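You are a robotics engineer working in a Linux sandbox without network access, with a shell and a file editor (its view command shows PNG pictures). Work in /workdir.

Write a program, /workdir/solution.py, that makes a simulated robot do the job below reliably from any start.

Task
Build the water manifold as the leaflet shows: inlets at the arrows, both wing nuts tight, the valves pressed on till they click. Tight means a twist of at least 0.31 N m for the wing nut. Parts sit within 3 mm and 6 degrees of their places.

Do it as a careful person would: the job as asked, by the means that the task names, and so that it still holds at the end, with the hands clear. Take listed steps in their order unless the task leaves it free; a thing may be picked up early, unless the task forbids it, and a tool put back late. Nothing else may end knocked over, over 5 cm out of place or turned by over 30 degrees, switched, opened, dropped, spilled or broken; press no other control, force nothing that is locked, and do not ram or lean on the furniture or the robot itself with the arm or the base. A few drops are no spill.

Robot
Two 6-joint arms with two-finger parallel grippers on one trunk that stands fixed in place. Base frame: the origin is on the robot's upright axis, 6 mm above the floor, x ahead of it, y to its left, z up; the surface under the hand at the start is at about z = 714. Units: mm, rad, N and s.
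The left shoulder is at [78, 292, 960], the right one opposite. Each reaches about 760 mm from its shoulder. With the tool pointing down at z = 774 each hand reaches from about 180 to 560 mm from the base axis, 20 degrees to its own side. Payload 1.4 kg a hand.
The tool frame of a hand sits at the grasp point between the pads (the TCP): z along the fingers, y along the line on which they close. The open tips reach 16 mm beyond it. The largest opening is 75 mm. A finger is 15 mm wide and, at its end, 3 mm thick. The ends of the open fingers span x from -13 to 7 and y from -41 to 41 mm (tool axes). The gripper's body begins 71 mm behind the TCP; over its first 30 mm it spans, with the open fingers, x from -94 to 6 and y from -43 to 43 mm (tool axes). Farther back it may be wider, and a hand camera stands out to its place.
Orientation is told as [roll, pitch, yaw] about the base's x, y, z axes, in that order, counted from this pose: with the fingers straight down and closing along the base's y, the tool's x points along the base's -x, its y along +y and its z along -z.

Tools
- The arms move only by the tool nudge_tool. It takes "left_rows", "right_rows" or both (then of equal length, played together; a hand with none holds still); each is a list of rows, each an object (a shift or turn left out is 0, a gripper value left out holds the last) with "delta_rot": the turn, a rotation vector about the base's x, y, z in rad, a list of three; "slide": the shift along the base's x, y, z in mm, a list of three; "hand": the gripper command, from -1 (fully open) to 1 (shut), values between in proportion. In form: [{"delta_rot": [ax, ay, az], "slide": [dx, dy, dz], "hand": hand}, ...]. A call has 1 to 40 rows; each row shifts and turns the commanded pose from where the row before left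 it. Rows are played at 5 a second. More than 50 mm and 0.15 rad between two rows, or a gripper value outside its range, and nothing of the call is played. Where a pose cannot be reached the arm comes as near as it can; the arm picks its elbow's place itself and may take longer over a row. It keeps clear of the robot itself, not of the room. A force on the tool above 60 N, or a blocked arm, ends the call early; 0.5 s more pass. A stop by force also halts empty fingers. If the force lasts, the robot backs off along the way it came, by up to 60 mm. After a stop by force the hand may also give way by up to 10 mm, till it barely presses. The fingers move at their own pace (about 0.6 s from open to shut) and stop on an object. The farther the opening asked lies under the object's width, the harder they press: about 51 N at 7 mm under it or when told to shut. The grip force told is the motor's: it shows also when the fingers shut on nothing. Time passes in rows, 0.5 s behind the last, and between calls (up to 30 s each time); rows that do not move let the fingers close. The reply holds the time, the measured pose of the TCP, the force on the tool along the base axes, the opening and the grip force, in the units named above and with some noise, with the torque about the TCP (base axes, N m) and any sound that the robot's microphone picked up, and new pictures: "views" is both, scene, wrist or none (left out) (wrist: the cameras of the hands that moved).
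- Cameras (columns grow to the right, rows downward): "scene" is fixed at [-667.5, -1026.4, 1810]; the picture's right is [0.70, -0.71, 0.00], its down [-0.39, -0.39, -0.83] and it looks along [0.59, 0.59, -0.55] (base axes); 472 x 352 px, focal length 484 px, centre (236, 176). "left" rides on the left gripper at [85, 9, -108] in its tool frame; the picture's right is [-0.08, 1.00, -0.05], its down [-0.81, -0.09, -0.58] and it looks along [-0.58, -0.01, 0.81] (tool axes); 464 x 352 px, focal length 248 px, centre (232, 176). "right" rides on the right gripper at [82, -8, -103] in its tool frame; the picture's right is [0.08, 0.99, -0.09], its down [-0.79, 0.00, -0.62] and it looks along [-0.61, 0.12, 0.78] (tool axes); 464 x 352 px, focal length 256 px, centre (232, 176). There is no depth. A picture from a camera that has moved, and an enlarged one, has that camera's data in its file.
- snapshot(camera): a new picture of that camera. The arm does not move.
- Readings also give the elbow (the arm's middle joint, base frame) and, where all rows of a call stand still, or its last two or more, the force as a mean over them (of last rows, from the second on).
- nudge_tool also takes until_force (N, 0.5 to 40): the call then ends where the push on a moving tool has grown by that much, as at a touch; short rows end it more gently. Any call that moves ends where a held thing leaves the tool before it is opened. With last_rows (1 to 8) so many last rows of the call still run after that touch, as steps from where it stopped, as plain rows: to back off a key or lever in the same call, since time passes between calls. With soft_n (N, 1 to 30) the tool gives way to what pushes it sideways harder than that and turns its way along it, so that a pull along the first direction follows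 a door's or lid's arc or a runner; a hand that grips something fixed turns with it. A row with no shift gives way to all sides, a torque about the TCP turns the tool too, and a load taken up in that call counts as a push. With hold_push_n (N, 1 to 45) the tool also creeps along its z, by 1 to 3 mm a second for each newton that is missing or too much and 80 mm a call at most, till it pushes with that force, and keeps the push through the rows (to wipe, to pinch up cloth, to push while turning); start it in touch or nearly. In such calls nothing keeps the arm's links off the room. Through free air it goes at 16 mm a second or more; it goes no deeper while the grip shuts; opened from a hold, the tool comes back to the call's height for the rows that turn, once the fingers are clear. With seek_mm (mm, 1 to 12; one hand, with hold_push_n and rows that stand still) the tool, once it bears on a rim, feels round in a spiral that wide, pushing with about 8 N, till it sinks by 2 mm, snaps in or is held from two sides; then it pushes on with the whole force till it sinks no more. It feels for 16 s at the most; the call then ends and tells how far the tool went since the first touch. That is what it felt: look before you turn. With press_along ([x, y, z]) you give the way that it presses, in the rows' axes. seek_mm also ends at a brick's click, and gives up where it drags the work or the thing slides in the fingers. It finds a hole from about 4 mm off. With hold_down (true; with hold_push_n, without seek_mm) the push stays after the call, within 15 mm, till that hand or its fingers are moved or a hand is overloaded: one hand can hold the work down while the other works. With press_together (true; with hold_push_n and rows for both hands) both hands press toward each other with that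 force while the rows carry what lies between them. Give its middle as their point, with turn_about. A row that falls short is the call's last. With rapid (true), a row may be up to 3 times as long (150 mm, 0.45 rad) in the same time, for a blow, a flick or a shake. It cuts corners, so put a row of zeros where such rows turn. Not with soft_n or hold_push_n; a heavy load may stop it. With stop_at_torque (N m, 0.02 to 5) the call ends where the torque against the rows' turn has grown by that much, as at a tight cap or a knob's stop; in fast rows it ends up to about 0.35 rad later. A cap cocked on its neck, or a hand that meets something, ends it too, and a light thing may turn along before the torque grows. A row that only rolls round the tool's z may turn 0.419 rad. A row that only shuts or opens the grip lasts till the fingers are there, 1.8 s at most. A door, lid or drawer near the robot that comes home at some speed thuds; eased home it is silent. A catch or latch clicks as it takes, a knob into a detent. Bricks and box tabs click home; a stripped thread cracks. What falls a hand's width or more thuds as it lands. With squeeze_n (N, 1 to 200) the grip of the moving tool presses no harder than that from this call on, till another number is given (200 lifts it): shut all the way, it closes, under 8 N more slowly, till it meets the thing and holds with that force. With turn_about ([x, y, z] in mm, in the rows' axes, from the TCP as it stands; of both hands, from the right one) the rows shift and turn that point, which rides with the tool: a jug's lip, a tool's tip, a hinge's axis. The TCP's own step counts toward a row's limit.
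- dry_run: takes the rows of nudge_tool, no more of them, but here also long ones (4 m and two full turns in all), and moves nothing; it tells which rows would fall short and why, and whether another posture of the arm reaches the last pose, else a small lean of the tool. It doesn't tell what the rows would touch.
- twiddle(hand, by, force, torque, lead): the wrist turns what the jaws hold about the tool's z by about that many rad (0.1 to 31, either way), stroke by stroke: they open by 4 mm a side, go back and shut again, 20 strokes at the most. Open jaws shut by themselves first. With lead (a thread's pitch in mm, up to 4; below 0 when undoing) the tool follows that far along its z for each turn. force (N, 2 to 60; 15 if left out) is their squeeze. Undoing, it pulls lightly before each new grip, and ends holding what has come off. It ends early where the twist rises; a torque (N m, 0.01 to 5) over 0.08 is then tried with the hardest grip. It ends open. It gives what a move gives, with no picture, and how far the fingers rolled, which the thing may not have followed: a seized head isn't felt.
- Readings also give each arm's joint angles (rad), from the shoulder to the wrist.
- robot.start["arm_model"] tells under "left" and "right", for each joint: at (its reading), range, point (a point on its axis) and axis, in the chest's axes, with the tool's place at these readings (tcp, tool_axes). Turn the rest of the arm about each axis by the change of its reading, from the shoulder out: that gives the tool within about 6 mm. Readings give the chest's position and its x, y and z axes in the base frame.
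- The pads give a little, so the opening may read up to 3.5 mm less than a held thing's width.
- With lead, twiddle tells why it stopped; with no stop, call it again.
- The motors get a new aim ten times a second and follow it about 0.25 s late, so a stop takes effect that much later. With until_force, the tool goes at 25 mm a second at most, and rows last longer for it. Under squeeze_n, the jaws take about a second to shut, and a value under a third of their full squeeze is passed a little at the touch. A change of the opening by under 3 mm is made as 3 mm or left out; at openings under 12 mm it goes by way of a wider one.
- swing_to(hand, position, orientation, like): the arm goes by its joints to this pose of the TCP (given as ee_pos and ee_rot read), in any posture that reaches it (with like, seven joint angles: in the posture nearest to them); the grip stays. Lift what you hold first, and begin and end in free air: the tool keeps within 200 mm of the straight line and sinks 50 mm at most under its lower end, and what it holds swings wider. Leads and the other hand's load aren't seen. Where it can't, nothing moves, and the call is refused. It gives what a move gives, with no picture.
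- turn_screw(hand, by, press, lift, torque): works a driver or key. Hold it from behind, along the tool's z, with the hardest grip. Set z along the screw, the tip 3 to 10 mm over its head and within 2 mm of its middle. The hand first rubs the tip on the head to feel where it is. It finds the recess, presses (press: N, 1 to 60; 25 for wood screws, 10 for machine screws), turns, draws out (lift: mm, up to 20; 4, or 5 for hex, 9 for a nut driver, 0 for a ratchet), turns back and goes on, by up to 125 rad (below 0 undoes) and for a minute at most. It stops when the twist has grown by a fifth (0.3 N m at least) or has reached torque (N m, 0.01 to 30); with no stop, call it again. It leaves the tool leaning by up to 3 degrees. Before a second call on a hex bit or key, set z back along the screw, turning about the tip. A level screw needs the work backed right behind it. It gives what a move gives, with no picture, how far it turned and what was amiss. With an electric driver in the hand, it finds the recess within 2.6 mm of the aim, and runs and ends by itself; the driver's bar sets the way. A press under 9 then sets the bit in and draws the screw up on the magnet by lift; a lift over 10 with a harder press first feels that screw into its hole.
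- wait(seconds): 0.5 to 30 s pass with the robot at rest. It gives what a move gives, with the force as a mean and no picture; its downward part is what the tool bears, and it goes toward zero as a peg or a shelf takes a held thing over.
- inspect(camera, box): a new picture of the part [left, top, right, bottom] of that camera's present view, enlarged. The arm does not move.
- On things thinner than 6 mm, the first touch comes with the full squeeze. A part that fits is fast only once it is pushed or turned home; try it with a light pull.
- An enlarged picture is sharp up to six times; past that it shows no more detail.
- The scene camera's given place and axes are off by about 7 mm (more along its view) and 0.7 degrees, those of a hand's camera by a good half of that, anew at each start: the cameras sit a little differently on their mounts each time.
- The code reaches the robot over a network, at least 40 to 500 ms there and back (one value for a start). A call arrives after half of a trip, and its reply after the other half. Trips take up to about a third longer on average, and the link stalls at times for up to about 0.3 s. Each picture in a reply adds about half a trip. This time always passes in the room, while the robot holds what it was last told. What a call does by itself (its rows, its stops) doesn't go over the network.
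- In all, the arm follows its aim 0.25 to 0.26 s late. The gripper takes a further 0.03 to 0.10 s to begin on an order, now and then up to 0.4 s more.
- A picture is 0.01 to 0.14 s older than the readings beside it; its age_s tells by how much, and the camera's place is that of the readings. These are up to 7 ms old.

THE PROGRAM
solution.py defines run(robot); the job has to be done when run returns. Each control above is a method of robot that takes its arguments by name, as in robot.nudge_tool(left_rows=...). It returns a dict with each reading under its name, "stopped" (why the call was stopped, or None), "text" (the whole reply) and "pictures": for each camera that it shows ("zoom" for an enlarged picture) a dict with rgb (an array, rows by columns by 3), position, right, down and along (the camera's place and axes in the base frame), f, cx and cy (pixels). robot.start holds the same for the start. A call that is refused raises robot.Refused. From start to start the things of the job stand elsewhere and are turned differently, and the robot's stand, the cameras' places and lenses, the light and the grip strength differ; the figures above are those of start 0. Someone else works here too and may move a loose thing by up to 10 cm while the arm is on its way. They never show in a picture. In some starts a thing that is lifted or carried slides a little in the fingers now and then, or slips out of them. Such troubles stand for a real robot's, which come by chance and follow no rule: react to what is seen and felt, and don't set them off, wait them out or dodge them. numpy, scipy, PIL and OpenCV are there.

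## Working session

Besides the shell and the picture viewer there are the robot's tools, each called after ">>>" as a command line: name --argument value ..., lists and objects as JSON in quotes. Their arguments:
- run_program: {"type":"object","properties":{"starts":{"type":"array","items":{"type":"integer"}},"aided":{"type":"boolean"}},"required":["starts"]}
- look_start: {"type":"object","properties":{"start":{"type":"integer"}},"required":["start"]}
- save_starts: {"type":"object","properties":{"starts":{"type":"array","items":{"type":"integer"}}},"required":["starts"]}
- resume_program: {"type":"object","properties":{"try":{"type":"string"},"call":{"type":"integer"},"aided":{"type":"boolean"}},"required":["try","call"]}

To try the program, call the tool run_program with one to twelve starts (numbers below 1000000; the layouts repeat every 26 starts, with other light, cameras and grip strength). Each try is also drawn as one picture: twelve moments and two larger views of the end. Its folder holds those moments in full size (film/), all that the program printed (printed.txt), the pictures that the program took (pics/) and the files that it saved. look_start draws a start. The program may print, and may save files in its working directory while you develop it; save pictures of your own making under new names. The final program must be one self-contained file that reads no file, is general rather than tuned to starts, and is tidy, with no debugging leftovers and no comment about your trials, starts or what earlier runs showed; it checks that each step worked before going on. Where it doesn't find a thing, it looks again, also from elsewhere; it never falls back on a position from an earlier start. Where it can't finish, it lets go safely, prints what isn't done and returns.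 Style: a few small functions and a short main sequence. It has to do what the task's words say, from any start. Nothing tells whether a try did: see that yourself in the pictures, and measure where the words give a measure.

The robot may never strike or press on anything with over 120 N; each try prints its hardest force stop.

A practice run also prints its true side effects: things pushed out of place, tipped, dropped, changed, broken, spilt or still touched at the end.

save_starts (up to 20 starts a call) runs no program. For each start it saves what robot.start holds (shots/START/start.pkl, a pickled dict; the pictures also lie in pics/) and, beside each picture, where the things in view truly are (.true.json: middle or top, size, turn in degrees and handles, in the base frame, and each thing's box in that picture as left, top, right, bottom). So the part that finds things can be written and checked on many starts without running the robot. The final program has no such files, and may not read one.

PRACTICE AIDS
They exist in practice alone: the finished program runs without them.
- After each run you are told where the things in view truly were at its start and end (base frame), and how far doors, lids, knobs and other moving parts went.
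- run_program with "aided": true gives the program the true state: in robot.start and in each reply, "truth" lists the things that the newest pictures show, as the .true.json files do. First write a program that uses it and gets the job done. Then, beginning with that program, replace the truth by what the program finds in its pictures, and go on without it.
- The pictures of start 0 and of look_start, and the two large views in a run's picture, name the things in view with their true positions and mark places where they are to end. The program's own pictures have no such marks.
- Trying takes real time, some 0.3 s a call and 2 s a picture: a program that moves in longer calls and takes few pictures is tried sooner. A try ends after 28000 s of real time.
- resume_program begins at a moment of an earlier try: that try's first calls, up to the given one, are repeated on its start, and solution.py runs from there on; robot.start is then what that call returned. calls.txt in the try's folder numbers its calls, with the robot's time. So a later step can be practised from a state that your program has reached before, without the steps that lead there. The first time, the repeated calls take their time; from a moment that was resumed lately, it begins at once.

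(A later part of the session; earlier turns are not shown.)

```bash
cd /workdir && ls && wc -l src/* && cat mk.sh && cat src/a_geom.py src/b_kit.py
```

```text
__pycache__
dev
mk.sh
mo.py
mo2.py
mont.py
mp.py
n.sh
old
pics
resume.txt
runs
s.py
shots
solution.py
src
start0
truth.py
v.sh
  130 src/a_geom.py
  188 src/b_kit.py
  131 src/c_fit.py
  201 src/d_arm.py
  129 src/e_see.py
  139 src/f_plan.py
  142 src/g_job.py
  361 src/h_move.py
   10 src/x_cal.py
   58 src/x_dbg.py
   17 src/x_dither.py
   17 src/x_dry.py
   29 src/x_full.py
   34 src/x_pics.py
   19 src/x_pulse.py
    7 src/x_res.py
   31 src/x_survey.py
   17 src/x_t1.py
   12 src/x_t2.py
   13 src/x_t3.py
 1685 total
#!/bin/bash
# usage: mk.sh extra parts...  -> solution.py
cd /workdir/src; cat [a-w]_*.py "$@" > /workdir/solution.py; python3 -m py_compile /workdir/solution.py
import contextlib
import functools
import itertools

import cv2
import numpy as np
from scipy.spatial import ConvexHull
from scipy.spatial.transform import Rotation

X, Y, Z = np.eye(3)
rad = np.radians


class Trouble(Exception):
    """The job can't be carried on."""


class Slipped(Exception):
    """The part has left the fingers."""


# ---------------------------------------------------------------- poses (4 x 4 matrices, mm)

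def unit(v):
    return v / np.maximum(np.linalg.norm(v, axis=-1, keepdims=True), 1e-12)


def heading(v):
    return np.degrees(np.arctan2(v[1], v[0]))


def pose(position=(0, 0, 0), turn=(0, 0, 0)):
    """A pose from a position and a rotation (vector or matrix)."""
    T, turn = np.eye(4), np.asarray(turn, float)
    T[:3, :3] = turn if turn.ndim == 2 else cv2.Rodrigues(turn)[0]
    T[:3, 3] = position
    return T


def spin(axis, degrees):
    return pose(turn=axis * rad(degrees))


def inv(T):
    return pose(-T[:3, 3] @ T[:3, :3], T[:3, :3].T)


def carry(T, points):
    return np.asarray(points, float) @ T[:3, :3].T + T[:3, 3]


def moved(T, step):
    """T shifted by step[:3] and turned about its own origin by step[3:], in the outer axes."""
    return pose(T[:3, 3] + step[:3], pose(turn=step[3:])[:3, :3] @ T[:3, :3])


def between(A, B):
    """The step that moves A to B."""
    return np.r_[B[:3, 3] - A[:3, 3], Rotation.from_matrix(B[:3, :3] @ A[:3, :3].T).as_rotvec()]


def gap(A, B):
    """Distance (mm) and angle (degrees) between two poses."""
    step = between(A, B)
    return np.linalg.norm(step[:3]), np.degrees(np.linalg.norm(step[3:]))


# ---------------------------------------------------------------- shapes made of convex solids

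def box(x, y, z):
    return np.array(list(itertools.product(x, y, z)), float)


def lathe(profile, x=0, y=0, sides=24):
    """Corners of an upright round solid; profile lists (radius, z)."""
    a = (np.arange(sides) + 0.5) * 2 * np.pi / sides
    return np.vstack([np.c_[x + r * np.cos(a), y + r * np.sin(a), np.full(sides, z)] for r, z in profile])


def both(value):
    return -value, value


class Shape:
    """Convex solids, each a (material, corners) pair, with points strung along their edges."""

    def __init__(self, solids, spacing):
        self.solids, self.corners, samples = [], [corners for _, corners in solids], []
        for material, corners in solids:
            hull = ConvexHull(corners)
            planes = hull.equations[np.unique(hull.equations.round(4) + 0.0, axis=0, return_index=True)[1]]
            middle = (corners.min(0) + corners.max(0)) / 2
            self.solids.append((material, planes, middle, np.linalg.norm(corners - middle, axis=1).max()))
            for face, k in itertools.product(range(len(hull.simplices)), range(3)):
                other = hull.neighbors[face, k]
                n1, n2 = hull.equations[face, :3], hull.equations[other, :3]
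                if other > face and n1 @ n2 < 0.9999:
                    a, b = corners[np.delete(hull.simplices[face], k)]
                    count = int(np.linalg.norm(b - a) / spacing) + 1
                    samples += [np.r_[a + (b - a) * (i + 0.5) / count, unit(b - a), n1, n2] for i in range(count)]
        self.points, self.tangents, self.face1, self.face2 = np.split(np.array(samples), 4, axis=1)

    def hit(self, T, eye, rays):
        """Distance and material of the first solid on each unit ray from eye; steel may mirror what lies under it."""
        eye, rays = carry(inv(T), eye), rays @ T[:3, :3]
        depth, found = np.full(len(rays), np.inf), np.zeros(len(rays), int)
        for material, planes, middle, radius in self.solids:
            offset = middle - eye
            near = np.flatnonzero(offset @ offset - (rays @ offset) ** 2 < radius ** 2)
            slope = rays[near] @ planes[:, :3].T + 1e-12
            t = -(planes[:, :3] @ eye + planes[:, 3]) / slope
            entry = np.where(slope < 0, t, 0)
            enter, leave = entry.max(1), np.where(slope > 0, t, np.inf).min(1)
            first = (enter < leave) & (enter < depth[near])
            near = near[first]
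            depth[near], found[near] = enter[first], material
            if material == STEEL:
                normals = planes[entry[first].argmax(1), :3]
                mirrored = rays[near] - 2 * np.vecdot(rays[near], normals)[:, None] * normals
                found[near[mirrored @ T[2, :3] < 0]] = MIRROR
        return depth, found

    def clearance(self, T, points):
        """Distance of each point from the shape, below zero inside; underrated beyond edges."""
        points = carry(inv(T), points)
        out = np.full(len(points), 30.0)
        for _, planes, middle, radius in self.solids:
            near = np.flatnonzero(((points - middle) ** 2).sum(1) < (radius + 30) ** 2)
            out[near] = np.minimum(out[near], (points[near] @ planes[:, :3].T + planes[:, 3]).max(1))
        return out
# ---------------------------------------------------------------- the kit
# The job's frame has its origin under the middle of the backboard, x towards the HOT label, y towards the arrows.

WOOD, WHITE, BLACK, STEEL, RED, BLUE, BRASS, COPPER, VAGUE, FINGER, GREY, BORE, MIRROR, FAR_STEEL = range(14)
TONE_AXES = np.array([(1 / 3, 1 / 3, 1 / 3), (1.5, -1.5, 0), (-0.75, -0.75, 1.5)])    # light, red, blue
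TONES = np.array([(0, 0, 0), (0.6, -0.3, 0.6), (-0.8, -0.3, 0.6), (0, -0.3, 0.6), (-0.4, 1.2, 0.1), (-0.3, -0.9, 1.5),
                  (-0.1, 0, -0.6), (0, 0.4, -0.2), (0, 0, 0), (-0.6, -0.3, 0.6), (0.1, -0.3, 0.6), (-0.9, -0.3, 0.6),
                  (np.nan,) * 3, (np.nan,) * 3])
TABLE, BAR_SEAT, STRAP_SEAT, NUT_SEAT, VALVE_SEAT, THREAD_START, STUD_TOP = -15.0, 22.8, 48.8, 58.8, 58.5, 65.0, 69.8
BAR_X, BRACKET_Y, STUB_Y, TABLE_EDGE = {RED: 42.0, BLUE: -42.0}, 95.2, 45.0, -200.0
DOWN = np.diag([-1.0, 1, -1])
WING_SPAN, HUB = 36, 14.8
WING_HEIGHT = {90: 7.4, 119: 4.7}    # how high the wing tips are when a nut lies tipped over by so many degrees
SQUEEZE = 12
PLAY = 8    # how much wider than a part the jaws open round it


def along_x(corners):
    return corners[:, [2, 0, 1]]


def beam(x, half_width, z, chamfer):
    low, high = z
    return np.vstack([box(x, both(half_width), (low + chamfer, high - chamfer)), box(x, both(half_width - chamfer), z)])


def backboard():
    solids = [(WOOD, box(both(130), both(360), (-0.1, 0))), (VAGUE, box(both(89.6), both(149.4), (0, 15))),
              (WHITE, box(both(89.8), both(149.6), (15, 16)))]
    for s, colour in ((-1, BLUE), (1, RED)):
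        x, y = BAR_X[colour], s * BRACKET_Y
        span = (y - 12, y + 12)
        solids += [(colour, box((s * 70, s * 86.1), both(75.2), (15, 16.05))),
                   (colour, np.vstack([box((x,), (127,), (15, 16.05)), box((x - 11.2, x + 11.2), (147.2,), (15, 16.05))])),
                   (BLACK, box(both(68), span, (16, 26.8))),
                   (BLACK, np.vstack([box(both(30.5), span, (16, 45)), box(both(27.5), (y - 9, y + 9), (48,))])),
                   (GREY, lathe([(3.05, 47), (3.05, STUD_TOP - 0.6), (2.45, STUD_TOP)], 0, y, 16))]
        for u in both(1):
            solids += [(GREY, lathe([(4.1, 15), (4.1, 16.3)], u * 78.1, s * 138.1, 8)),
                       (BLACK, box((u * 53.9, u * 68), span, (16, 47.6)))]
            solids += [(BLACK, box((u * 57.1, u * 68), (y + k * 8.55, y + k * 12), (46.6, 56.6))) for k in both(1)]
    return Shape(solids, 4)


def bar(colour):
    solids = [(colour, beam(both(18.1), 15.05, (-0.05, 30.05), 1.8)),
              (BRASS, along_x(lathe([(10.5, -112.2), (10.5, -118.5)], 0, 15, 6))),
              (colour, along_x(lathe([(13, 112.2), (13, 118)], 0, 15))),
              (BRASS, along_x(lathe([(10.5, 118), (10.5, 135)], 0, 15)))]
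    for s in both(1):
        body = np.vstack([beam((s * 18.1, s * 80.2), 15, (0, 30), 1.8), box((s * 82,), both(13.2), (1.8, 28.2))])
        solids += [(BRASS, body), (BRASS, beam((s * 82, s * 112.2), 11, (4, 26), 1.4)),
                   (BRASS, lathe([(12, 30), (12, 32)], s * STUB_Y)),
                   (COPPER, lathe([(6.1, 32), (6.1, 45.4), (4.5, 47)], s * STUB_Y)),
                   (BORE, lathe([(3.7, 46), (3.7, 47.05)], s * STUB_Y))]
    return Shape(solids, 2.5)


def strap():
    return Shape([(STEEL, box(both(68), both(7.95), (0, 10))), (WOOD, lathe([(3.75, 9), (3.75, 10.05)]))], 2)


def wing_nut():
    wing = [(5.7, 9), (10.7, 18.7), (15.7, 18.8), (17.9, 12), (14.8, 4.9), (6, 1)]
    return Shape([(STEEL, lathe([(7.35, 0.1), (7.35, 8.85)])), (MIRROR, lathe([(3.5, 0), (3.5, 9)]))]
                 + [(STEEL, np.array([(s * r, y, z) for r, z in wing for y in both(1.85)])) for s in both(1)], 1)


def valve(colour):
    handle = np.vstack([beam((17.3, 20.8), 4.3, (17.4, 42.7), 1), box((16.3, 21.8), both(3.3), (18.4, 41.7))])
    return Shape([(BRASS, lathe([(10.35, 0), (10.8, 0.45), (10.8, 40)])), (BORE, lathe([(6.2, -0.05), (6.2, 1)])),
                  (colour, lathe([(11.9, 40), (11.9, 53), (10.9, 54)])), (BORE, lathe([(6.4, 53), (6.4, 54.05)])),
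                  (BRASS, along_x(lathe([(3.75, 5), (3.75, 16.3)], 0, 28, 12))), (colour, handle)], 1.5)


def gripper(opening, material=VAGUE, margin=1.5):
    """The fingers and the body behind them in the tool's frame, grown by a margin."""
    solids = [(VAGUE, box((-96, 10), both(75), (-43, -100)))]
    for s in both(1):
        tip, middle, root = (box((x - margin, 5.6 + margin), (s * (opening / 2 + 0.3 - margin), s * (opening / 2 + y + margin)), (z,))
                             for x, y, z in ((-5.6, 2.7, 16 + margin), (-27, 7.8, -12), (-60, 22, -45)))
        solids += [(material, np.vstack([tip, middle])), (material, np.vstack([middle, root]))]
    return Shape(solids, 2 if material == FINGER else 50)


def fixtures():
    """The job board with its cleats, guides, rails and pegs."""
    solids = [box(both(130), both(360), (TABLE, 0))]
    for s, u in itertools.product(both(1), both(1)):
        solids += [box((u * 40, u * 102), (s * 100, s * 162), (0, 10)), box((u * 55, u * 80), (s * 184, s * 226), (0, 10)),
                   box((42 + u * 38, 48 + u * 38), (s * 244, s * 280), (0, 8)), lathe([(5, 0), (5, 10)], 70 + u * 35, s * 320, 8),
                   lathe([(2.5, 0), (2.5, 10)], -35, s * 320, 8)]
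    return Shape([(WOOD, corners) for corners in solids], 100)


def leaflet():
    """The sheet on its stand, in strips, from the middle of its lower edge."""
    return Shape([(WHITE, carry(spin(Y, -60), box((s, s + 11), both(210), (-0.5, 0)))) for s in range(0, 297, 11)], 12)


def leaning(yaw, lean):
    """The tool's turn when it points down, leans forward by lean and faces yaw (degrees)."""
    return spin(Z, yaw) @ spin(Y, -lean) @ pose(turn=DOWN)


def pinches(width, places, yaws, leans, depths):
    """Grasps across a width, as (tool pose, width, cost); the fingertips go a depth past the place."""
    return [(pose(place) @ leaning(yaw, lean) @ pose((depth / 3 - 0.5, 0, depth - 16)), width, 0.5 * i + 0.4 * k)
            for i, place in enumerate(places) for yaw in yaws for lean in leans for k, depth in enumerate(depths)]


def end_pinches(width, middle, rolls, depth):
    """Grasps of a lying part by its two ends."""
    return [(pose(middle * Z) @ spin(Z, roll) @ spin(X, -90) @ tool, width, 2)
            for roll in rolls for tool, _, _ in pinches(width, [(0, 0, 0)], (0, 180), (0,), (depth,))]


def wing_pinches():
    """Grasps of a lying wing nut by its wing tips, with the fingertips right down on the table."""
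    grasps = []
    for side, yaw, lean, pitch in itertools.product((0, 180), (90, 270), range(-35, 41, 5), WING_HEIGHT):
        touch = np.interp(lean, (-35, -20, 0, 20, 40), (-6, -4, 0, 2.5, 4.5))
        low = max((x - touch) * np.sin(rad(lean)) for x in both(5.6))
        tool = pose((0, 0, low + 0.2 - WING_HEIGHT[pitch])) @ leaning(yaw, lean) @ pose((-touch, 0, -16))
        grasps.append((pose(12 * Z) @ spin(Z, side) @ spin(X, -pitch) @ tool, WING_SPAN, max(lean - 10, 0) / 25 + (pitch > 90)))
    return grasps


class Part:
    """A loose part: the colour and point by which it is spotted, and how it may lie, be held and be put down.

    share is how much of its outline must show for the part to count as found; rests lists stances, each with a tilt
    from which the part falls into it; slant is how far the hand may well lean while it fits the part.
    """

    def __init__(self, name, shape, weight, colour, mark, share, stances, grasps, rests=((0, 0),), slant=25):
        self.name, self.shape, self.weight, self.colour, self.mark = name, shape, weight, colour, np.array(mark, float)
        self.stances = [pose((0, 0, -carry(S, shape.points - mark)[:, 2].min())) @ S @ pose(-self.mark) for S in stances]
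        low, high = shape.points.min(0), shape.points.max(0)
        self.middle, self.size = (low + high) / 2, np.linalg.norm(high - low)
        free = [g for g in grasps if shape.clearance(inv(g[0]), hand_points(g[1] + PLAY)).min() > 1.5]
        self.grasps, self.widths, self.costs = map(np.array, zip(*free))
        self.share, self.rests, self.slant, self.T, self.fitted = share, rests, slant, None, False


@functools.cache
def hand_points(opening):
    """Points all over the fingers, the gripper's body, the wrist and the camera, in the tool's frame."""
    points = [box(np.linspace(-97, 9, 6), np.linspace(-54, 54, 6), (-67,)), box((-97, -44, 9), (-54, 0, 54), (-100,)),
              box((62, 92, 122), (-32, 0, 32), (-90, -150)), box((-84, -4), both(38), (-150, -205))]
    for z in (16, 11, 5, -3, -12, -22, -33, -45, -60):
        back, thick, margin = (np.interp(-z, (-16, 12, 45, 60), v) for v in ((-5.6, -27, -60, -85), (2.7, 7.8, 22, 22), (0, 1, 3, 3)))
        across = (opening / 2, opening / 2 + thick + margin)
        points += [box(np.linspace(back - margin, 5.6 + margin, 3 + int(-back / 20)), np.multiply(across, s), (z,)) for s in both(1)]
    return np.vstack(points)


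def kit():
    """The ten parts, in the leaflet's order."""
    upright, any_lean, some_lean = np.eye(4), range(-130, 131, 10), range(-35, 51, 5)
    names, parts = {RED: "red", BLUE: "blue"}, []
    for colour in (RED, BLUE):
        parts.append(Part(names[colour] + " bar", bar(colour), 4, colour, (0, 0, 20), 0.62, [upright, spin(X, 90), spin(X, -90)],
                          pinches(30, [(x, 0, 15) for x in (0, 15, -15)], (0, 180), some_lean, (10, 5))))
    for _ in range(2):
        parts.append(Part("strap", strap(), 0.8, STEEL, (0, 0, 5), 0.8, [upright, spin(X, 90)],
                          pinches(16, [(x, 0, 5) for x in (0, 15, -15, 30, -30)], (0, 180), some_lean, (3.5, 2, 0.5))))
    for _ in range(2):
        lying = [spin(X, 90) @ spin(Z, roll) for roll in (0, 18, -18)]
        parts.append(Part("wing nut", wing_nut(), 0.2, STEEL, (0, 0, 9), 0.55, [upright, *lying, spin(X, 119)],
                          pinches(HUB, [(0, 0, 5)], (0, 180), range(-20, 36, 5), (3, 1.5))
                          + wing_pinches() + end_pinches(17, 9.5, range(0, 360, 10), 4),
                          ((0, 15), (0, -15), (0, 30), (0, -30), (0, 22), (0, -22), (1, 0), (2, 0), (3, 0)), 18))
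    for colour in (RED, RED, BLUE, BLUE):
        lying = [spin(Y, -tilt) @ spin(Z, side * roll) for tilt, roll in ((88, 107), (88, 55), (65, 107), (115, 107))
                 for side in both(1)]
        parts.append(Part(names[colour] + " valve", valve(colour), 1.3, colour, (0, 0, 45), 0.7,
                          [upright, *lying, spin(Y, -88), spin(Y, 180)],
                          pinches(23.8, [(0, 0, 46), (0, 0, 51)], range(0, 360, 15), any_lean, (6,))
                          + pinches(21.6, [(0, 0, 30), (0, 0, 8)], range(0, 360, 15), (-130, -110, -90, -70, 70, 90, 110, 130), (6, 3))
                          + end_pinches(54, 27, range(0, 360, 10), 7),
                          [(stance, 0) for stance in (0, 0, 0, 0, 0, 1, 2, 3, 4, 9)]))
    return parts


BOARD, FIXTURES = (backboard(), np.eye(4)), (fixtures(), np.eye(4))
```

```bash
cd /workdir && cat src/d_arm.py
```

```text
# ---------------------------------------------------------------- the arms

SIDES = {"left": 1, "right": -1}
WRIST = np.array([-44.0, 0, -166])
UPPER_ARM, FOREARM, CRANK, WRIST_LINK = 264.0, 252.2, 0.2405, 74.5
LOWEST = np.array([-2.0, -1.2, 0.50, -1.46, -1.40, -1.98])
HIGHEST = np.array([2.0, 1.9, 2.90, 1.48, 1.40, 1.98])
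FRICTION = np.array([[12, 27, 17, 15, 14, 15], [10, 23, 13, 12, 15, 14]]) / 1000    # rad of lag, going down and up
STIFFNESS = np.array([80, 80, 80, 10, 10, 10]) * 1000    # N mm / rad
BACKLASH = np.array([0.0034, 0.0015, 0.0004, 0.0011, 0.0022, 0.0017])


def joints_at(T):
    """The six joint angles that put the TCP at T (one pose or a stack of them, seen from the shoulder)."""
    x, z = T[..., :3, 0], T[..., :3, 2]
    wrist = T[..., :3, 3] + T[..., :3, :3] @ WRIST
    ahead = unit(wrist * [1, 1, 0])
    across = np.cross(Z, ahead)
    link = np.arctan2(np.vecdot(z, ahead), z[..., 2]) % (2 * np.pi)
    out, up = np.vecdot(wrist, ahead) - 20 - WRIST_LINK * np.sin(link), wrist[..., 2] - WRIST_LINK * np.cos(link)
    bend = np.arccos(np.clip((out ** 2 + up ** 2 - UPPER_ARM ** 2 - FOREARM ** 2) / (2 * UPPER_ARM * FOREARM), -1, 1))
    shoulder = np.arctan2(out, up) - np.arctan2(FOREARM * np.sin(bend), UPPER_ARM + FOREARM * np.cos(bend))
    pivot = unit(np.cross(across, z))
    return np.stack([np.arctan2(ahead[..., 1], ahead[..., 0]), shoulder, bend + CRANK, link - shoulder - bend - CRANK,
                     np.arcsin(np.clip(np.vecdot(z, across), -1, 1)),
                     np.arctan2(np.vecdot(x, np.cross(z, pivot)), np.vecdot(x, pivot))], -1)


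def tool_at(q):
    """The pose of the TCP at the joint angles q, seen from the shoulder."""
    ahead, across = np.array([[np.cos(q[0]), np.sin(q[0]), 0], [-np.sin(q[0]), np.cos(q[0]), 0]])
    upper, fore, link = (np.sin(a) * ahead + np.cos(a) * Z for a in (q[1], q[1] + q[2] - CRANK, q[1:4].sum()))
    z, pivot = np.cos(q[4]) * link + np.sin(q[4]) * across, np.cross(across, link)
    x = np.cos(q[5]) * pivot + np.sin(q[5]) * np.cross(z, pivot)
    axes = np.c_[x, np.cross(z, x), z]
    return pose(20 * ahead + UPPER_ARM * upper + FOREARM * fore + WRIST_LINK * link - axes @ WRIST, axes)


def compliance(q, tip):
    """How far the joints' commands must lead for each N and N mm with which the point tip of the tool is to bear."""
    return np.array([between(tool_at(q) @ tip, tool_at(q + step) @ tip) for step in np.eye(6) / 1e5]).T * 1e5 / STIFFNESS


def sag(q):
    """What the arm's weight bends into its joints, unseen by the motors."""
    lean = np.cos(q[4]) * np.sin(q[1:4].sum())
    return 0.004 * np.array([0, np.sin(q[1]), np.sin(q[1] + q[2] - CRANK), lean + np.tanh(20 * lean) / 2, 0, 0])


def arc(start, goal, lift=0.0):
    """A path between two sets of joint angles, on which the shoulder rises by lift (rad)."""
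    count = int(max(np.abs((goal - start) / [0.07, 0.07, 0.09, 0.12, 0.12, 0.12]).max(), 1) + lift / 0.025) + 1
    share = np.arange(1, count + 1)[:, None] / count
    return start + (goal - start) * (3 - 2 * share) * share ** 2 - lift * np.sin(np.pi * share) * np.eye(6)[1]


class Arm:
    """One arm with its camera. Its poses are in the job's frame, corrected by every sight of the backboard."""

    def __init__(self, robot, side):
        self.robot, self.side, self.origin = robot, side, np.array([60, 300 * SIDES[side], 960])
        self.shoulder, self.errors, self.slack, self.motors = pose(self.origin), np.zeros(15), 0, None
        self.doubt = np.diag(np.repeat([50, 0.012, 0.1, 0.015, 0.05, 0.006], [3, 2, 1, 3, 3, 3]) ** 2)
        self.friction, self.lead, self.load, self.shunned, self.news = FRICTION.copy(), FRICTION, 0, [], ""
        self.read(robot.start)
        self.aim = self.reading
        picture = robot.start["pictures"][side]
        axes = Rotation.from_matrix(np.c_[picture["right"], picture["down"], picture["along"]]).as_matrix()
        self.lens = View(picture, np.eye(4))
        self.mount = inv(self.reading) @ pose(picture["position"] - self.origin, axes)

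    def read(self, reply):
        self.reply, self.opening = reply, reply[self.side + "_opening"]
        self.force, self.torque = (np.array(reply[self.side + key]) for key in ("_contact_force", "_ft_torque"))
        turn = Rotation.from_euler("xyz", reply[self.side + "_ee_rot"]).as_matrix()
        self.reading = pose(reply[self.side + "_ee_pos"] - self.origin, turn @ DOWN)
        motors = joints_at(self.reading)
        step = motors - (motors if self.motors is None else self.motors)
        self.motors, self.slack = motors, np.clip(self.slack - step, -BACKLASH, BACKLASH)
        self.doubt[6:12, 6:12] += np.diag(1e-6 * np.repeat([1, 4], 3) * (np.abs(step).max() + 0.05))

    def joints_with(self, errors):
        return self.motors + errors[6:12] + sag(self.motors) + self.slack

    def camera_with(self, errors):
        tool = moved(self.shoulder, errors[:6]) @ tool_at(self.joints_with(errors))
        return tool @ pose(turn=errors[12:]) @ self.mount

    base = property(lambda self: moved(self.shoulder, self.errors[:6]))
    q = property(lambda self: self.joints_with(self.errors))
    tool = property(lambda self: self.base @ tool_at(self.q))
    camera = property(lambda self: self.camera_with(self.errors))

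    def joints(self, T):
        return joints_at(inv(self.base) @ T)

    def leeway(self, tools):
        """How far (rad) the joints stay from their ends, and the hand from the robot's body, at each tool pose."""
        tools = inv(self.base) @ tools
        q, camera, body = joints_at(tools) - self.errors[6:12], tools @ (103, 0, -126, 1), tools @ (-44, 0, -85, 1)
        room = [np.hypot(np.maximum(p[:, 0] - 69, 0), p[:, 2] + 140) - r for p, r in ((camera, 60), (body, 115))]
        room += [np.hypot(camera[:, 0], camera[:, 1]) - 100, 200 * (1.15 + SIDES[self.side] * q[:, 0])]
        return np.c_[q - LOWEST, HIGHEST - q, np.transpose(room) / 200].min(1)

    def learn(self, seen, information):
        """Kalman update of the arm's errors, from the pose at which the backboard was seen instead of the origin."""
        camera, before, noise = inv(seen) @ self.camera, self.errors, np.linalg.inv(information)
        noise += np.diag(np.repeat([0.1, 0.001], 3) ** 2)
        for _ in range(3):
            back = inv(self.camera)
            J = np.array([between(np.eye(4), self.camera_with(self.errors + step) @ back) for step in np.eye(15) / 1e5]).T * 1e5
            gain = self.doubt @ J.T @ np.linalg.inv(J @ self.doubt @ J.T + noise)
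            self.errors = before + gain @ (between(np.eye(4), camera @ back) + J @ (self.errors - before))
        self.doubt = self.doubt - gain @ J @ self.doubt

    def play(self, aims, hand=None, **options):
        """Send the commanded pose through aims. Tells whether all rows were played."""
        rows = []
        for aim in aims:
            step = between(self.aim, aim)
            count = int(max(np.linalg.norm(step[:3]) / 48, np.linalg.norm(step[3:]) / 0.145)) + 1
            rows += [{"slide": (step[:3] / count).tolist(), "delta_rot": (step[3:] / count).tolist()}] * count
            self.aim = aim
        if hand is not None:
            rows[0] = dict(rows[0], hand=hand)
        for first in range(0, len(rows), 40):
            self.read(self.robot.nudge_tool(**{self.side + "_rows": rows[first:first + 40]}, **options))
            self.news = self.reply["text"]
            if self.reply["stopped"] or "out of reach" in self.news:
                self.relax()
                if "left the tool" in self.news:
                    raise Slipped
                return False
        return True

    def relax(self):
        """Command the very pose that the motors have reached."""
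        position, orientation, like = (self.reply[self.side + key] for key in ("_ee_pos", "_ee_rot", "_joint angles"))
        self.aim = self.reading
        with contextlib.suppress(self.robot.Refused):
            self.read(self.robot.swing_to(hand=self.side, position=position, orientation=orientation, like=like))

    def drive(self, path, learn=True, **options):
        """Follow a path of joint angles to a gentle stop, each joint commanded ahead by what it needs to get moving."""
        before, aims, way = self.q, [], np.zeros(6)
        passed, (last, end) = before, [before, *path][-2:]
        for q in [*path[:-1], *(last + share * (end - last) for share in (0.6, 0.87, 1, 1))]:
            going = np.abs(q - passed) > 0.0008
            way, passed = np.where(going, np.sign(q - passed), way), np.where(going, q, passed)
            own = (way > 0) * 1, range(6)
            lift = self.load * compliance(q, np.eye(4))[2] if self.load else 0
            aims.append(tool_at(q + way * self.lead[own] + lift - self.errors[6:12] - sag(q)))
        done = self.play(aims, **options)
        if done and learn:
            lag, went, usual = self.lead[own] + way * (end - self.q), way * (self.q - before) > 0.001, self.friction[own]
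            self.friction[own] += 0.15 * went * (np.clip(lag, 0.6 * FRICTION[own], 1.5 * FRICTION[own]) - usual)
            self.lead = np.where(way == 0, self.lead, 0.9 * self.friction)
            self.lead[own] = np.clip(lag + 0.07 * usual * np.abs(way) * ~went, np.where(went, 0.7, 0.9) * usual, 1.5 * usual)
        return done

    def line(self, goal, pace=30, **options):
        """Go straight to a pose, pace mm a row."""
        start = self.tool
        step = between(start, goal)
        count = int(max(np.linalg.norm(step[:3]) / pace, np.linalg.norm(step[3:]) / (0.004 * pace))) + 1
        return self.drive(self.joints(np.array([moved(start, step * (i + 1) / count) for i in range(count)])), **options)

    def move(self, goal):
        return self.drive(arc(self.q, goal))

    def descend(self, goal, within):
        """Come down to within so many mm of a pose; where the joints stick or slip too much, rise and try again."""
        for attempt in range(4):
            if attempt:
                self.line(raised(goal, 12), 6)
            self.line(goal, 4)
            if gap(self.tool, goal)[0] < within + 0.3 * attempt:
                return True
        return False

    def bear(self, T, point, loads):
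        """With the tool at the pose T, bear on a point with one load after another (N and N mm)."""
        q, turn = self.joints(T), np.kron(np.eye(2), self.base[:3, :3])
        return self.drive(q + loads @ turn @ compliance(q, inv(T) @ pose(point)), learn=False)

    def set_jaws(self, opening, **options):
        if abs(opening - self.opening) > 2:
            self.load = 0
            self.play([self.aim], hand=float(np.clip(1 - opening / 37.5, -1, 1)), **options)

    def picture(self, point=None, span=None):
        """The camera's view; with a point, the part of it that shows span mm around that point, enlarged."""
        if point is None:
            return View(self.robot.snapshot(camera=self.side)["pictures"][self.side], self.camera)
        point, size = carry(inv(self.camera), point), self.lens.size
        part = size * np.clip(span * self.lens.f / max(point[2], 1) / size[1], 1 / 6, 1)
        corner = np.clip(self.lens.project(point) - part / 2, 0, size - part)
        reply = self.robot.inspect(camera=self.side, box=[*map(float, corner), *map(float, corner + part)])
        return View(reply["pictures"]["zoom"], self.camera)
```

```bash
cd /workdir && cat src/c_fit.py src/e_see.py
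```

```text
# ---------------------------------------------------------------- fitting shapes to pictures

class View:
    """A picture with its camera's pose and its colour gradients."""

    def __init__(self, picture, camera):
        self.rgb, self.camera = picture["rgb"], camera
        self.f, self.centre = picture["f"], np.array([picture["cx"], picture["cy"]]) - 0.5
        self.size = np.array(self.rgb.shape[1::-1])
        smooth = cv2.GaussianBlur(self.rgb.astype(np.float32) + 25, (0, 0), 0.8)
        self.tones = cv2.transform(np.log(smooth), TONE_AXES)
        smooth = smooth ** 2
        around = cv2.blur(cv2.blur(smooth, (21, 21)), (21, 21)) * 2
        self.slopes = [cv2.transform(cv2.Sobel(smooth, -1, dx, 1 - dx, scale=1 / 8) / around, TONE_AXES)
                       for dx in (1, 0)]

    def shrunk(self, scale, point):
        """The same view with no more than scale pixels to a mm at the point."""
        k = min(1.0, scale * carry(inv(self.camera), point)[2] / self.f)
        (cx, cy), rgb = (self.centre + 0.5) * k, cv2.resize(self.rgb, None, fx=k, fy=k, interpolation=cv2.INTER_AREA)
        return View({"rgb": rgb, "f": self.f * k, "cx": cx, "cy": cy}, self.camera)

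    def project(self, points):
        local = carry(inv(self.camera), points)
        return self.centre + self.f * local[..., :2] / np.maximum(local[..., 2:], 1)

    def rays(self, pixels):
        flat = (np.asarray(pixels, float) - self.centre) / self.f
        return unit(np.concatenate([flat, np.ones_like(flat[..., :1])], -1)) @ self.camera[:3, :3].T

    def shows(self, pixels, margin=3):
        return ((pixels > margin) & (pixels < self.size - 1 - margin)).all(-1)

    def edge_strength(self, pixels, normals, change):
        """Contrast across the normals (n, 2) at the pixels (n, k, 2), where it suits the expected change of tone."""
        gx, gy = (sample(slope, pixels) for slope in self.slopes)
        nx, ny = normals[:, None, :1], normals[:, None, 1:]
        across, along = gx * nx + gy * ny, gy * nx - gx * ny
        size = np.sqrt(np.vecdot(across, across)) + 1e-6
        suits = np.nan_to_num(np.vecdot(across, change[:, None]) / size, nan=1)
        return np.maximum(size - 0.7 * np.sqrt(np.vecdot(along, along)), 0) * np.clip((suits + 0.1) / 0.6, 0, 1)


def sample(image, pixels):
    return cv2.remap(image, pixels.astype(np.float32), None, cv2.INTER_LINEAR)


def first_hit(scene, eye, rays):
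    depths, materials = zip(*[shape.hit(T, eye, rays) for shape, T in scene])
    return np.min(depths, 0), np.choose(np.argmin(depths, 0), materials)


def outline(view, shape, T, others=()):
    """Edge points of the shape that the view shows with different materials on their two sides."""
    eye, scene = view.camera[:3, 3], [(shape, T), *others]
    sight = carry(inv(T), eye) - shape.points
    front1, front2 = (shape.face1 * sight).sum(1) > 0, (shape.face2 * sight).sum(1) > 0
    crease = front1 & front2 & ((shape.face1 * shape.face2).sum(1) < 0.8)
    index = np.flatnonzero((front1 != front2) | crease)
    index = index[view.shows(view.project(carry(T, shape.points[index])))]
    points = carry(T, shape.points[index])
    pixels, distance = view.project(points), np.linalg.norm(points - eye, axis=1)
    along = view.project(points + 0.1 * shape.tangents[index] @ T[:3, :3].T) - pixels
    normals = unit(along[:, ::-1] * [1, -1])
    depth, material = first_hit(scene, eye, view.rays(np.vstack([pixels + k * normals for k in (-1.2, 0, 1.2)])))
    depth, material = depth.reshape(3, -1), material.reshape(3, -1)
    material[np.isin(material, (STEEL, MIRROR)) & (depth > distance + 4)] = FAR_STEEL
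    keep = (material[0] != material[2]) & (depth[1] > distance - 0.6) & (depth.min(0) > distance - 12)
    keep &= (material != VAGUE).all(0) & (np.linalg.norm(along, axis=1) > 0.02 * view.f / distance)
    return index[keep], pixels[keep], normals[keep], unit(TONES[material[2, keep]] - TONES[material[0, keep]])


def nearest_edges(view, pixels, normals, change, reach):
    """Offset along each normal to the most likely edge, and how far that edge can be trusted."""
    steps = np.arange(-np.ceil(reach) - 1, np.ceil(reach) + 2)
    strength = view.edge_strength(pixels[:, None] + steps[:, None] * normals[:, None], normals, change)
    inner = strength[:, 1:-1]
    peaks = np.where((inner >= strength[:, :-2]) & (inner >= strength[:, 2:]), inner, 0)
    rows, best = np.arange(len(pixels)), np.argmax(np.sqrt(peaks) * np.exp(-0.5 * (steps[1:-1] / reach) ** 2), 1)
    a, b, c = (strength[rows, best + k] for k in range(3))
    offset = steps[best + 1] + np.clip(0.5 * (a - c) / np.minimum(a - 2 * b + c, -1e-6), -0.5, 0.5)
    return offset, np.clip((peaks[rows, best] - 0.012) / 0.05, 0, 1)


def fit(views, shape, T, others=(), spread=(10, 0.1), reaches=(8, 5, 3, 2), known=None):
    """Refine the pose T so that the shape's outline lies on the edges in the views.

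    Returns the pose, the share of the outline that met an edge, and the pose's information matrix.
    """
    start = T
    known = np.diag(np.repeat(np.array(spread, float) ** -2, 3)) if known is None else known
    for reach in reaches:
        found = []
        for view in views:
            index, pixels, normals, change = outline(view, shape, T, others)
            if len(index):
                offset, trust = nearest_edges(view, pixels, normals, change, reach)
                found.append((view, shape.points[index], normals, (pixels * normals).sum(1) + offset, trust))
        if not found:
            return T, 0.0, known
        trust = np.concatenate([f[4] for f in found])
        for scale in (reach, reach / 2, reach / 3, reach / 3):
            error, jacobian = map(np.concatenate, zip(*[edge_errors(T, *f[:4]) for f in found]))
            weight = 0.2 * trust / (1 + (error / scale) ** 2) ** 2
            information = jacobian.T * weight @ jacobian + known
            T = moved(T, np.linalg.solve(information, jacobian.T * weight @ error + known @ between(T, start)))
    return T, float(np.mean(np.sqrt(trust) * (np.abs(error) < 1.2))), information


def edge_errors(T, view, points, normals, seen):
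    """Pixel errors across the edges, and how a step of the pose T changes them."""
    points = carry(T, points)
    local = carry(inv(view.camera), points)
    flat = (local[:, :2] / local[:, 2:] * normals).sum(1)
    slope = np.c_[normals, -flat] * view.f / local[:, 2:] @ view.camera[:3, :3].T
    return seen - view.f * flat - normals @ view.centre, np.c_[slope, np.cross(points - T[:3, 3], slope)]


def slide(view, shape, T, reach, others=(), step=1):
    """Shift T across the view by up to reach pixels to where its outline meets most edges."""
    index, pixels, normals, change = outline(view, shape, T, others)
    if len(index) < 10:
        return T, 0.0
    every = len(index) // 300 + 1
    shifts = np.mgrid[-reach:reach + 1:step, -reach:reach + 1:step].reshape(2, -1).T
    strength = view.edge_strength(pixels[::every, None] + shifts, normals[::every], change[::every])
    score = np.sqrt(np.minimum(strength, 0.1) / 0.1).mean(0)
    depth = carry(inv(view.camera), carry(T, shape.points[index]))[:, 2].mean()
    return pose(view.camera[:3, :2] @ shifts[score.argmax()] * depth / view.f) @ T, float(score.max())


# ---------------------------------------------------------------- finding things

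PARKED = np.array([0.5, -0.45, 1.95, 1.3, 0, 0])
SIGHT = unit(np.array([0, -0.3, 1]))    # the middle of what a camera sees past the fingers, in its own axes


def patches(mask, least):
    """The middles of the mask's patches of at least so many pixels, largest first."""
    _, _, stats, middles = cv2.connectedComponentsWithStats(mask.astype(np.uint8))
    return [middles[i] for i in 1 + np.argsort(-stats[1:, 4]) if stats[i, 4] >= least]


def on_level(view, pixel, z):
    eye, ray = view.camera[:3, 3], view.rays(pixel)
    return eye + ray * (z - eye[2]) / ray[..., 2:]


def lookout(arm, target, distance, yaw=0, lean=-15):
    """Joint angles from which the camera sees the target, with the tool turned as nearly as it can as asked."""
    turns = sorted(itertools.product(range(-120, 121, 15), range(-15, 61, 5)),
                   key=lambda t: abs(t[0] - yaw) + 3 * abs(t[1] - lean))
    tools = pose(target) @ np.array([leaning(*t) for t in turns]) @ pose(-carry(arm.mount, SIGHT * distance))
    return arm.joints(tools[np.argmax(np.minimum(arm.leeway(tools), 0.05))])


def mount_by_fingers(arm, view):
    """The camera's place on the tool as the open fingers in the view tell it, or None."""
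    fingers = gripper(arm.opening, FINGER, 0)
    tool = view.camera @ inv(arm.mount)
    tool, share, _ = fit([view], fingers, slide(view, fingers, tool, 20)[0], spread=(6, 0.0001))
    return inv(tool) @ view.camera if share > 0.6 else None


def board_in(arm, view):
    """The pose of the backboard in a view, or None. Any two blue patches may be the ends of its COLD label."""
    hand, fits, eye = [(gripper(arm.opening, margin=4), arm.tool)], [], view.camera[:3, 3]
    ends = [on_level(view, pixel, 750) - eye for pixel in patches(view.tones[..., 2] > 0.45, 40)[:6]]
    for a, b in itertools.permutations(ends, 2):
        scale = 96 / np.linalg.norm(b - a)
        if 0.7 < scale < 1.4:
            guess = pose(eye + scale * (a + b) / 2, Z * np.arctan2(a[0] - b[0], b[1] - a[1])) @ pose((78, 0, -16))
            fits.append(fit([view], BOARD[0], guess, hand, (30, 0.1), (12, 10, 8, 5, 3, 2)))
    T, share, _ = max(fits, key=lambda f: f[1], default=(None, 0, None))
    return T if share > 0.6 else None


def sight_board(arm, view, others=()):
    """Correct the arm's idea of where it is, and the view's, by what the view shows of the backboard."""
    others = [(gripper(arm.opening, margin=2), arm.tool), *others]
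    for reach in (0, 30):
        T, _ = slide(view, *BOARD, reach, others, 2)
        T, share, information = fit([view], BOARD[0], T, others, (20, 0.05), (4 + reach / 3, 4, 3, 2))
        if share > 0.65 and merit(view, BOARD[0], T, share, others) > 40:
            arm.learn(T, information)
            view.camera = arm.camera
            return True
    return False


def parked(arm):
    return PARKED * [SIDES[arm.side], 1, 1, 1, 1, 1]


def find_board(arm):
    """Find the backboard, and by it and by the fingers how the arm and its camera truly stand."""
    side, mounts = SIDES[arm.side], []

    def look(*where):
        arm.move(lookout(arm, *where))
        view = arm.picture()
        mounts.extend(mount for mount in [mount_by_fingers(arm, view)] if mount is not None)
        arm.mount[:3, 3] = np.median(mounts or [arm.mount], 0)[:3, 3]
        view.camera = arm.camera
        return view

    for x, y in ((400, 0), (480, 0), (320, 0), (420, 200), (420, -200)):
        T = board_in(arm, look((x, y, 750), 400, -30 * side, 5))
        if T is not None:
            break
    else:
        raise Trouble("the backboard was not found")
    level = pose(T[:3, 3], Z * np.arctan2(T[1, 0], T[0, 0]))
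    arm.shoulder = inv(level) @ arm.shoulder
    arm.learn(inv(level) @ T, np.diag(np.repeat([3, 0.02], 3) ** -2))
    for distance, yaw, lean in ((300, -30, 15), (260, -30, -10), (300, 50, 0), (280, -100, 20), (300, 0, 40)):
        sight_board(arm, look((0, 20 * side, 30), distance, yaw * side, lean))


def floor_at(points):
    return np.where((np.abs(points[..., :2]) < (130, 360)).all(-1), 0, TABLE)


def spots(view, colour, known):
    """Pixels where a patch of that colour lies on the table and none of the known things accounts for it."""
    middle = np.array([-100, 110, 150])
    contrast = view.tones - (cv2.medianBlur(np.clip(view.tones * 60 + middle, 0, 255).astype(np.uint8), 51) - middle) / 60
    blue = view.tones[..., 2] > 0.3
    mask = {RED: contrast[..., 1] > 0.55, BLUE: blue, STEEL: (contrast[..., 2] > 0.17) & ~blue}[colour]
    pixels = np.argwhere(mask)[:, ::-1]
    free = (np.abs(on_level(view, pixels, 0)[:, :2] - (60, 0)) < (275, 570)).all(1)
    for shift in ((0, 0), (3, 0), (-3, 0), (0, 3), (0, -3)):
        free &= np.isin(first_hit(known, view.camera[:3, 3], view.rays(pixels + shift))[1], WOOD)
    mask[tuple(pixels[~free, ::-1].T)] = False
    return patches(mask, 20)


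def merit(view, shape, T, share, others):
    """How much more of the shape's outline meets edges than would by chance."""
    return (share - 0.4) * len(outline(view, shape, T, others)[0])


def search(view, part, ray, others):
    """The pose of the part, lying about where the ray from the camera ends, that best fits the view, and its share."""
    eye, guesses = view.camera[:3, 3], []
    point = eye + ray * (10 - eye[2]) / ray[2]
    scale = 7 / np.sqrt(part.size)
    coarse, fine = view.shrunk(scale, point), view.shrunk(min(2.5 * scale, 2), point)
    for stance, yaw in itertools.product(part.stances, np.arange(0, 360, 9 * scale)):
        level = floor_at(point) + carry(stance, part.mark)[2]
        T = pose(eye + ray * (level - eye[2]) / ray[2] - carry(stance, part.mark)) @ spin(Z, yaw) @ stance
        guesses.append(slide(coarse, part.shape, T, 10, others[:1], 2))
    best = [T for T, _ in sorted(guesses, key=lambda g: -g[1])[:16]]
    for picture, reaches, count in ((coarse, (3, 2), 5), (fine, (5, 3, 2, 2), 1)):
        fits = [fit([picture], part.shape, T, others, (6, 0.25), reaches)[:2] for T in best]
        fits.sort(key=lambda f: -merit(picture, part.shape, *f, others))
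        best = [T for T, _ in fits[:count]]
    return fits[0]
```

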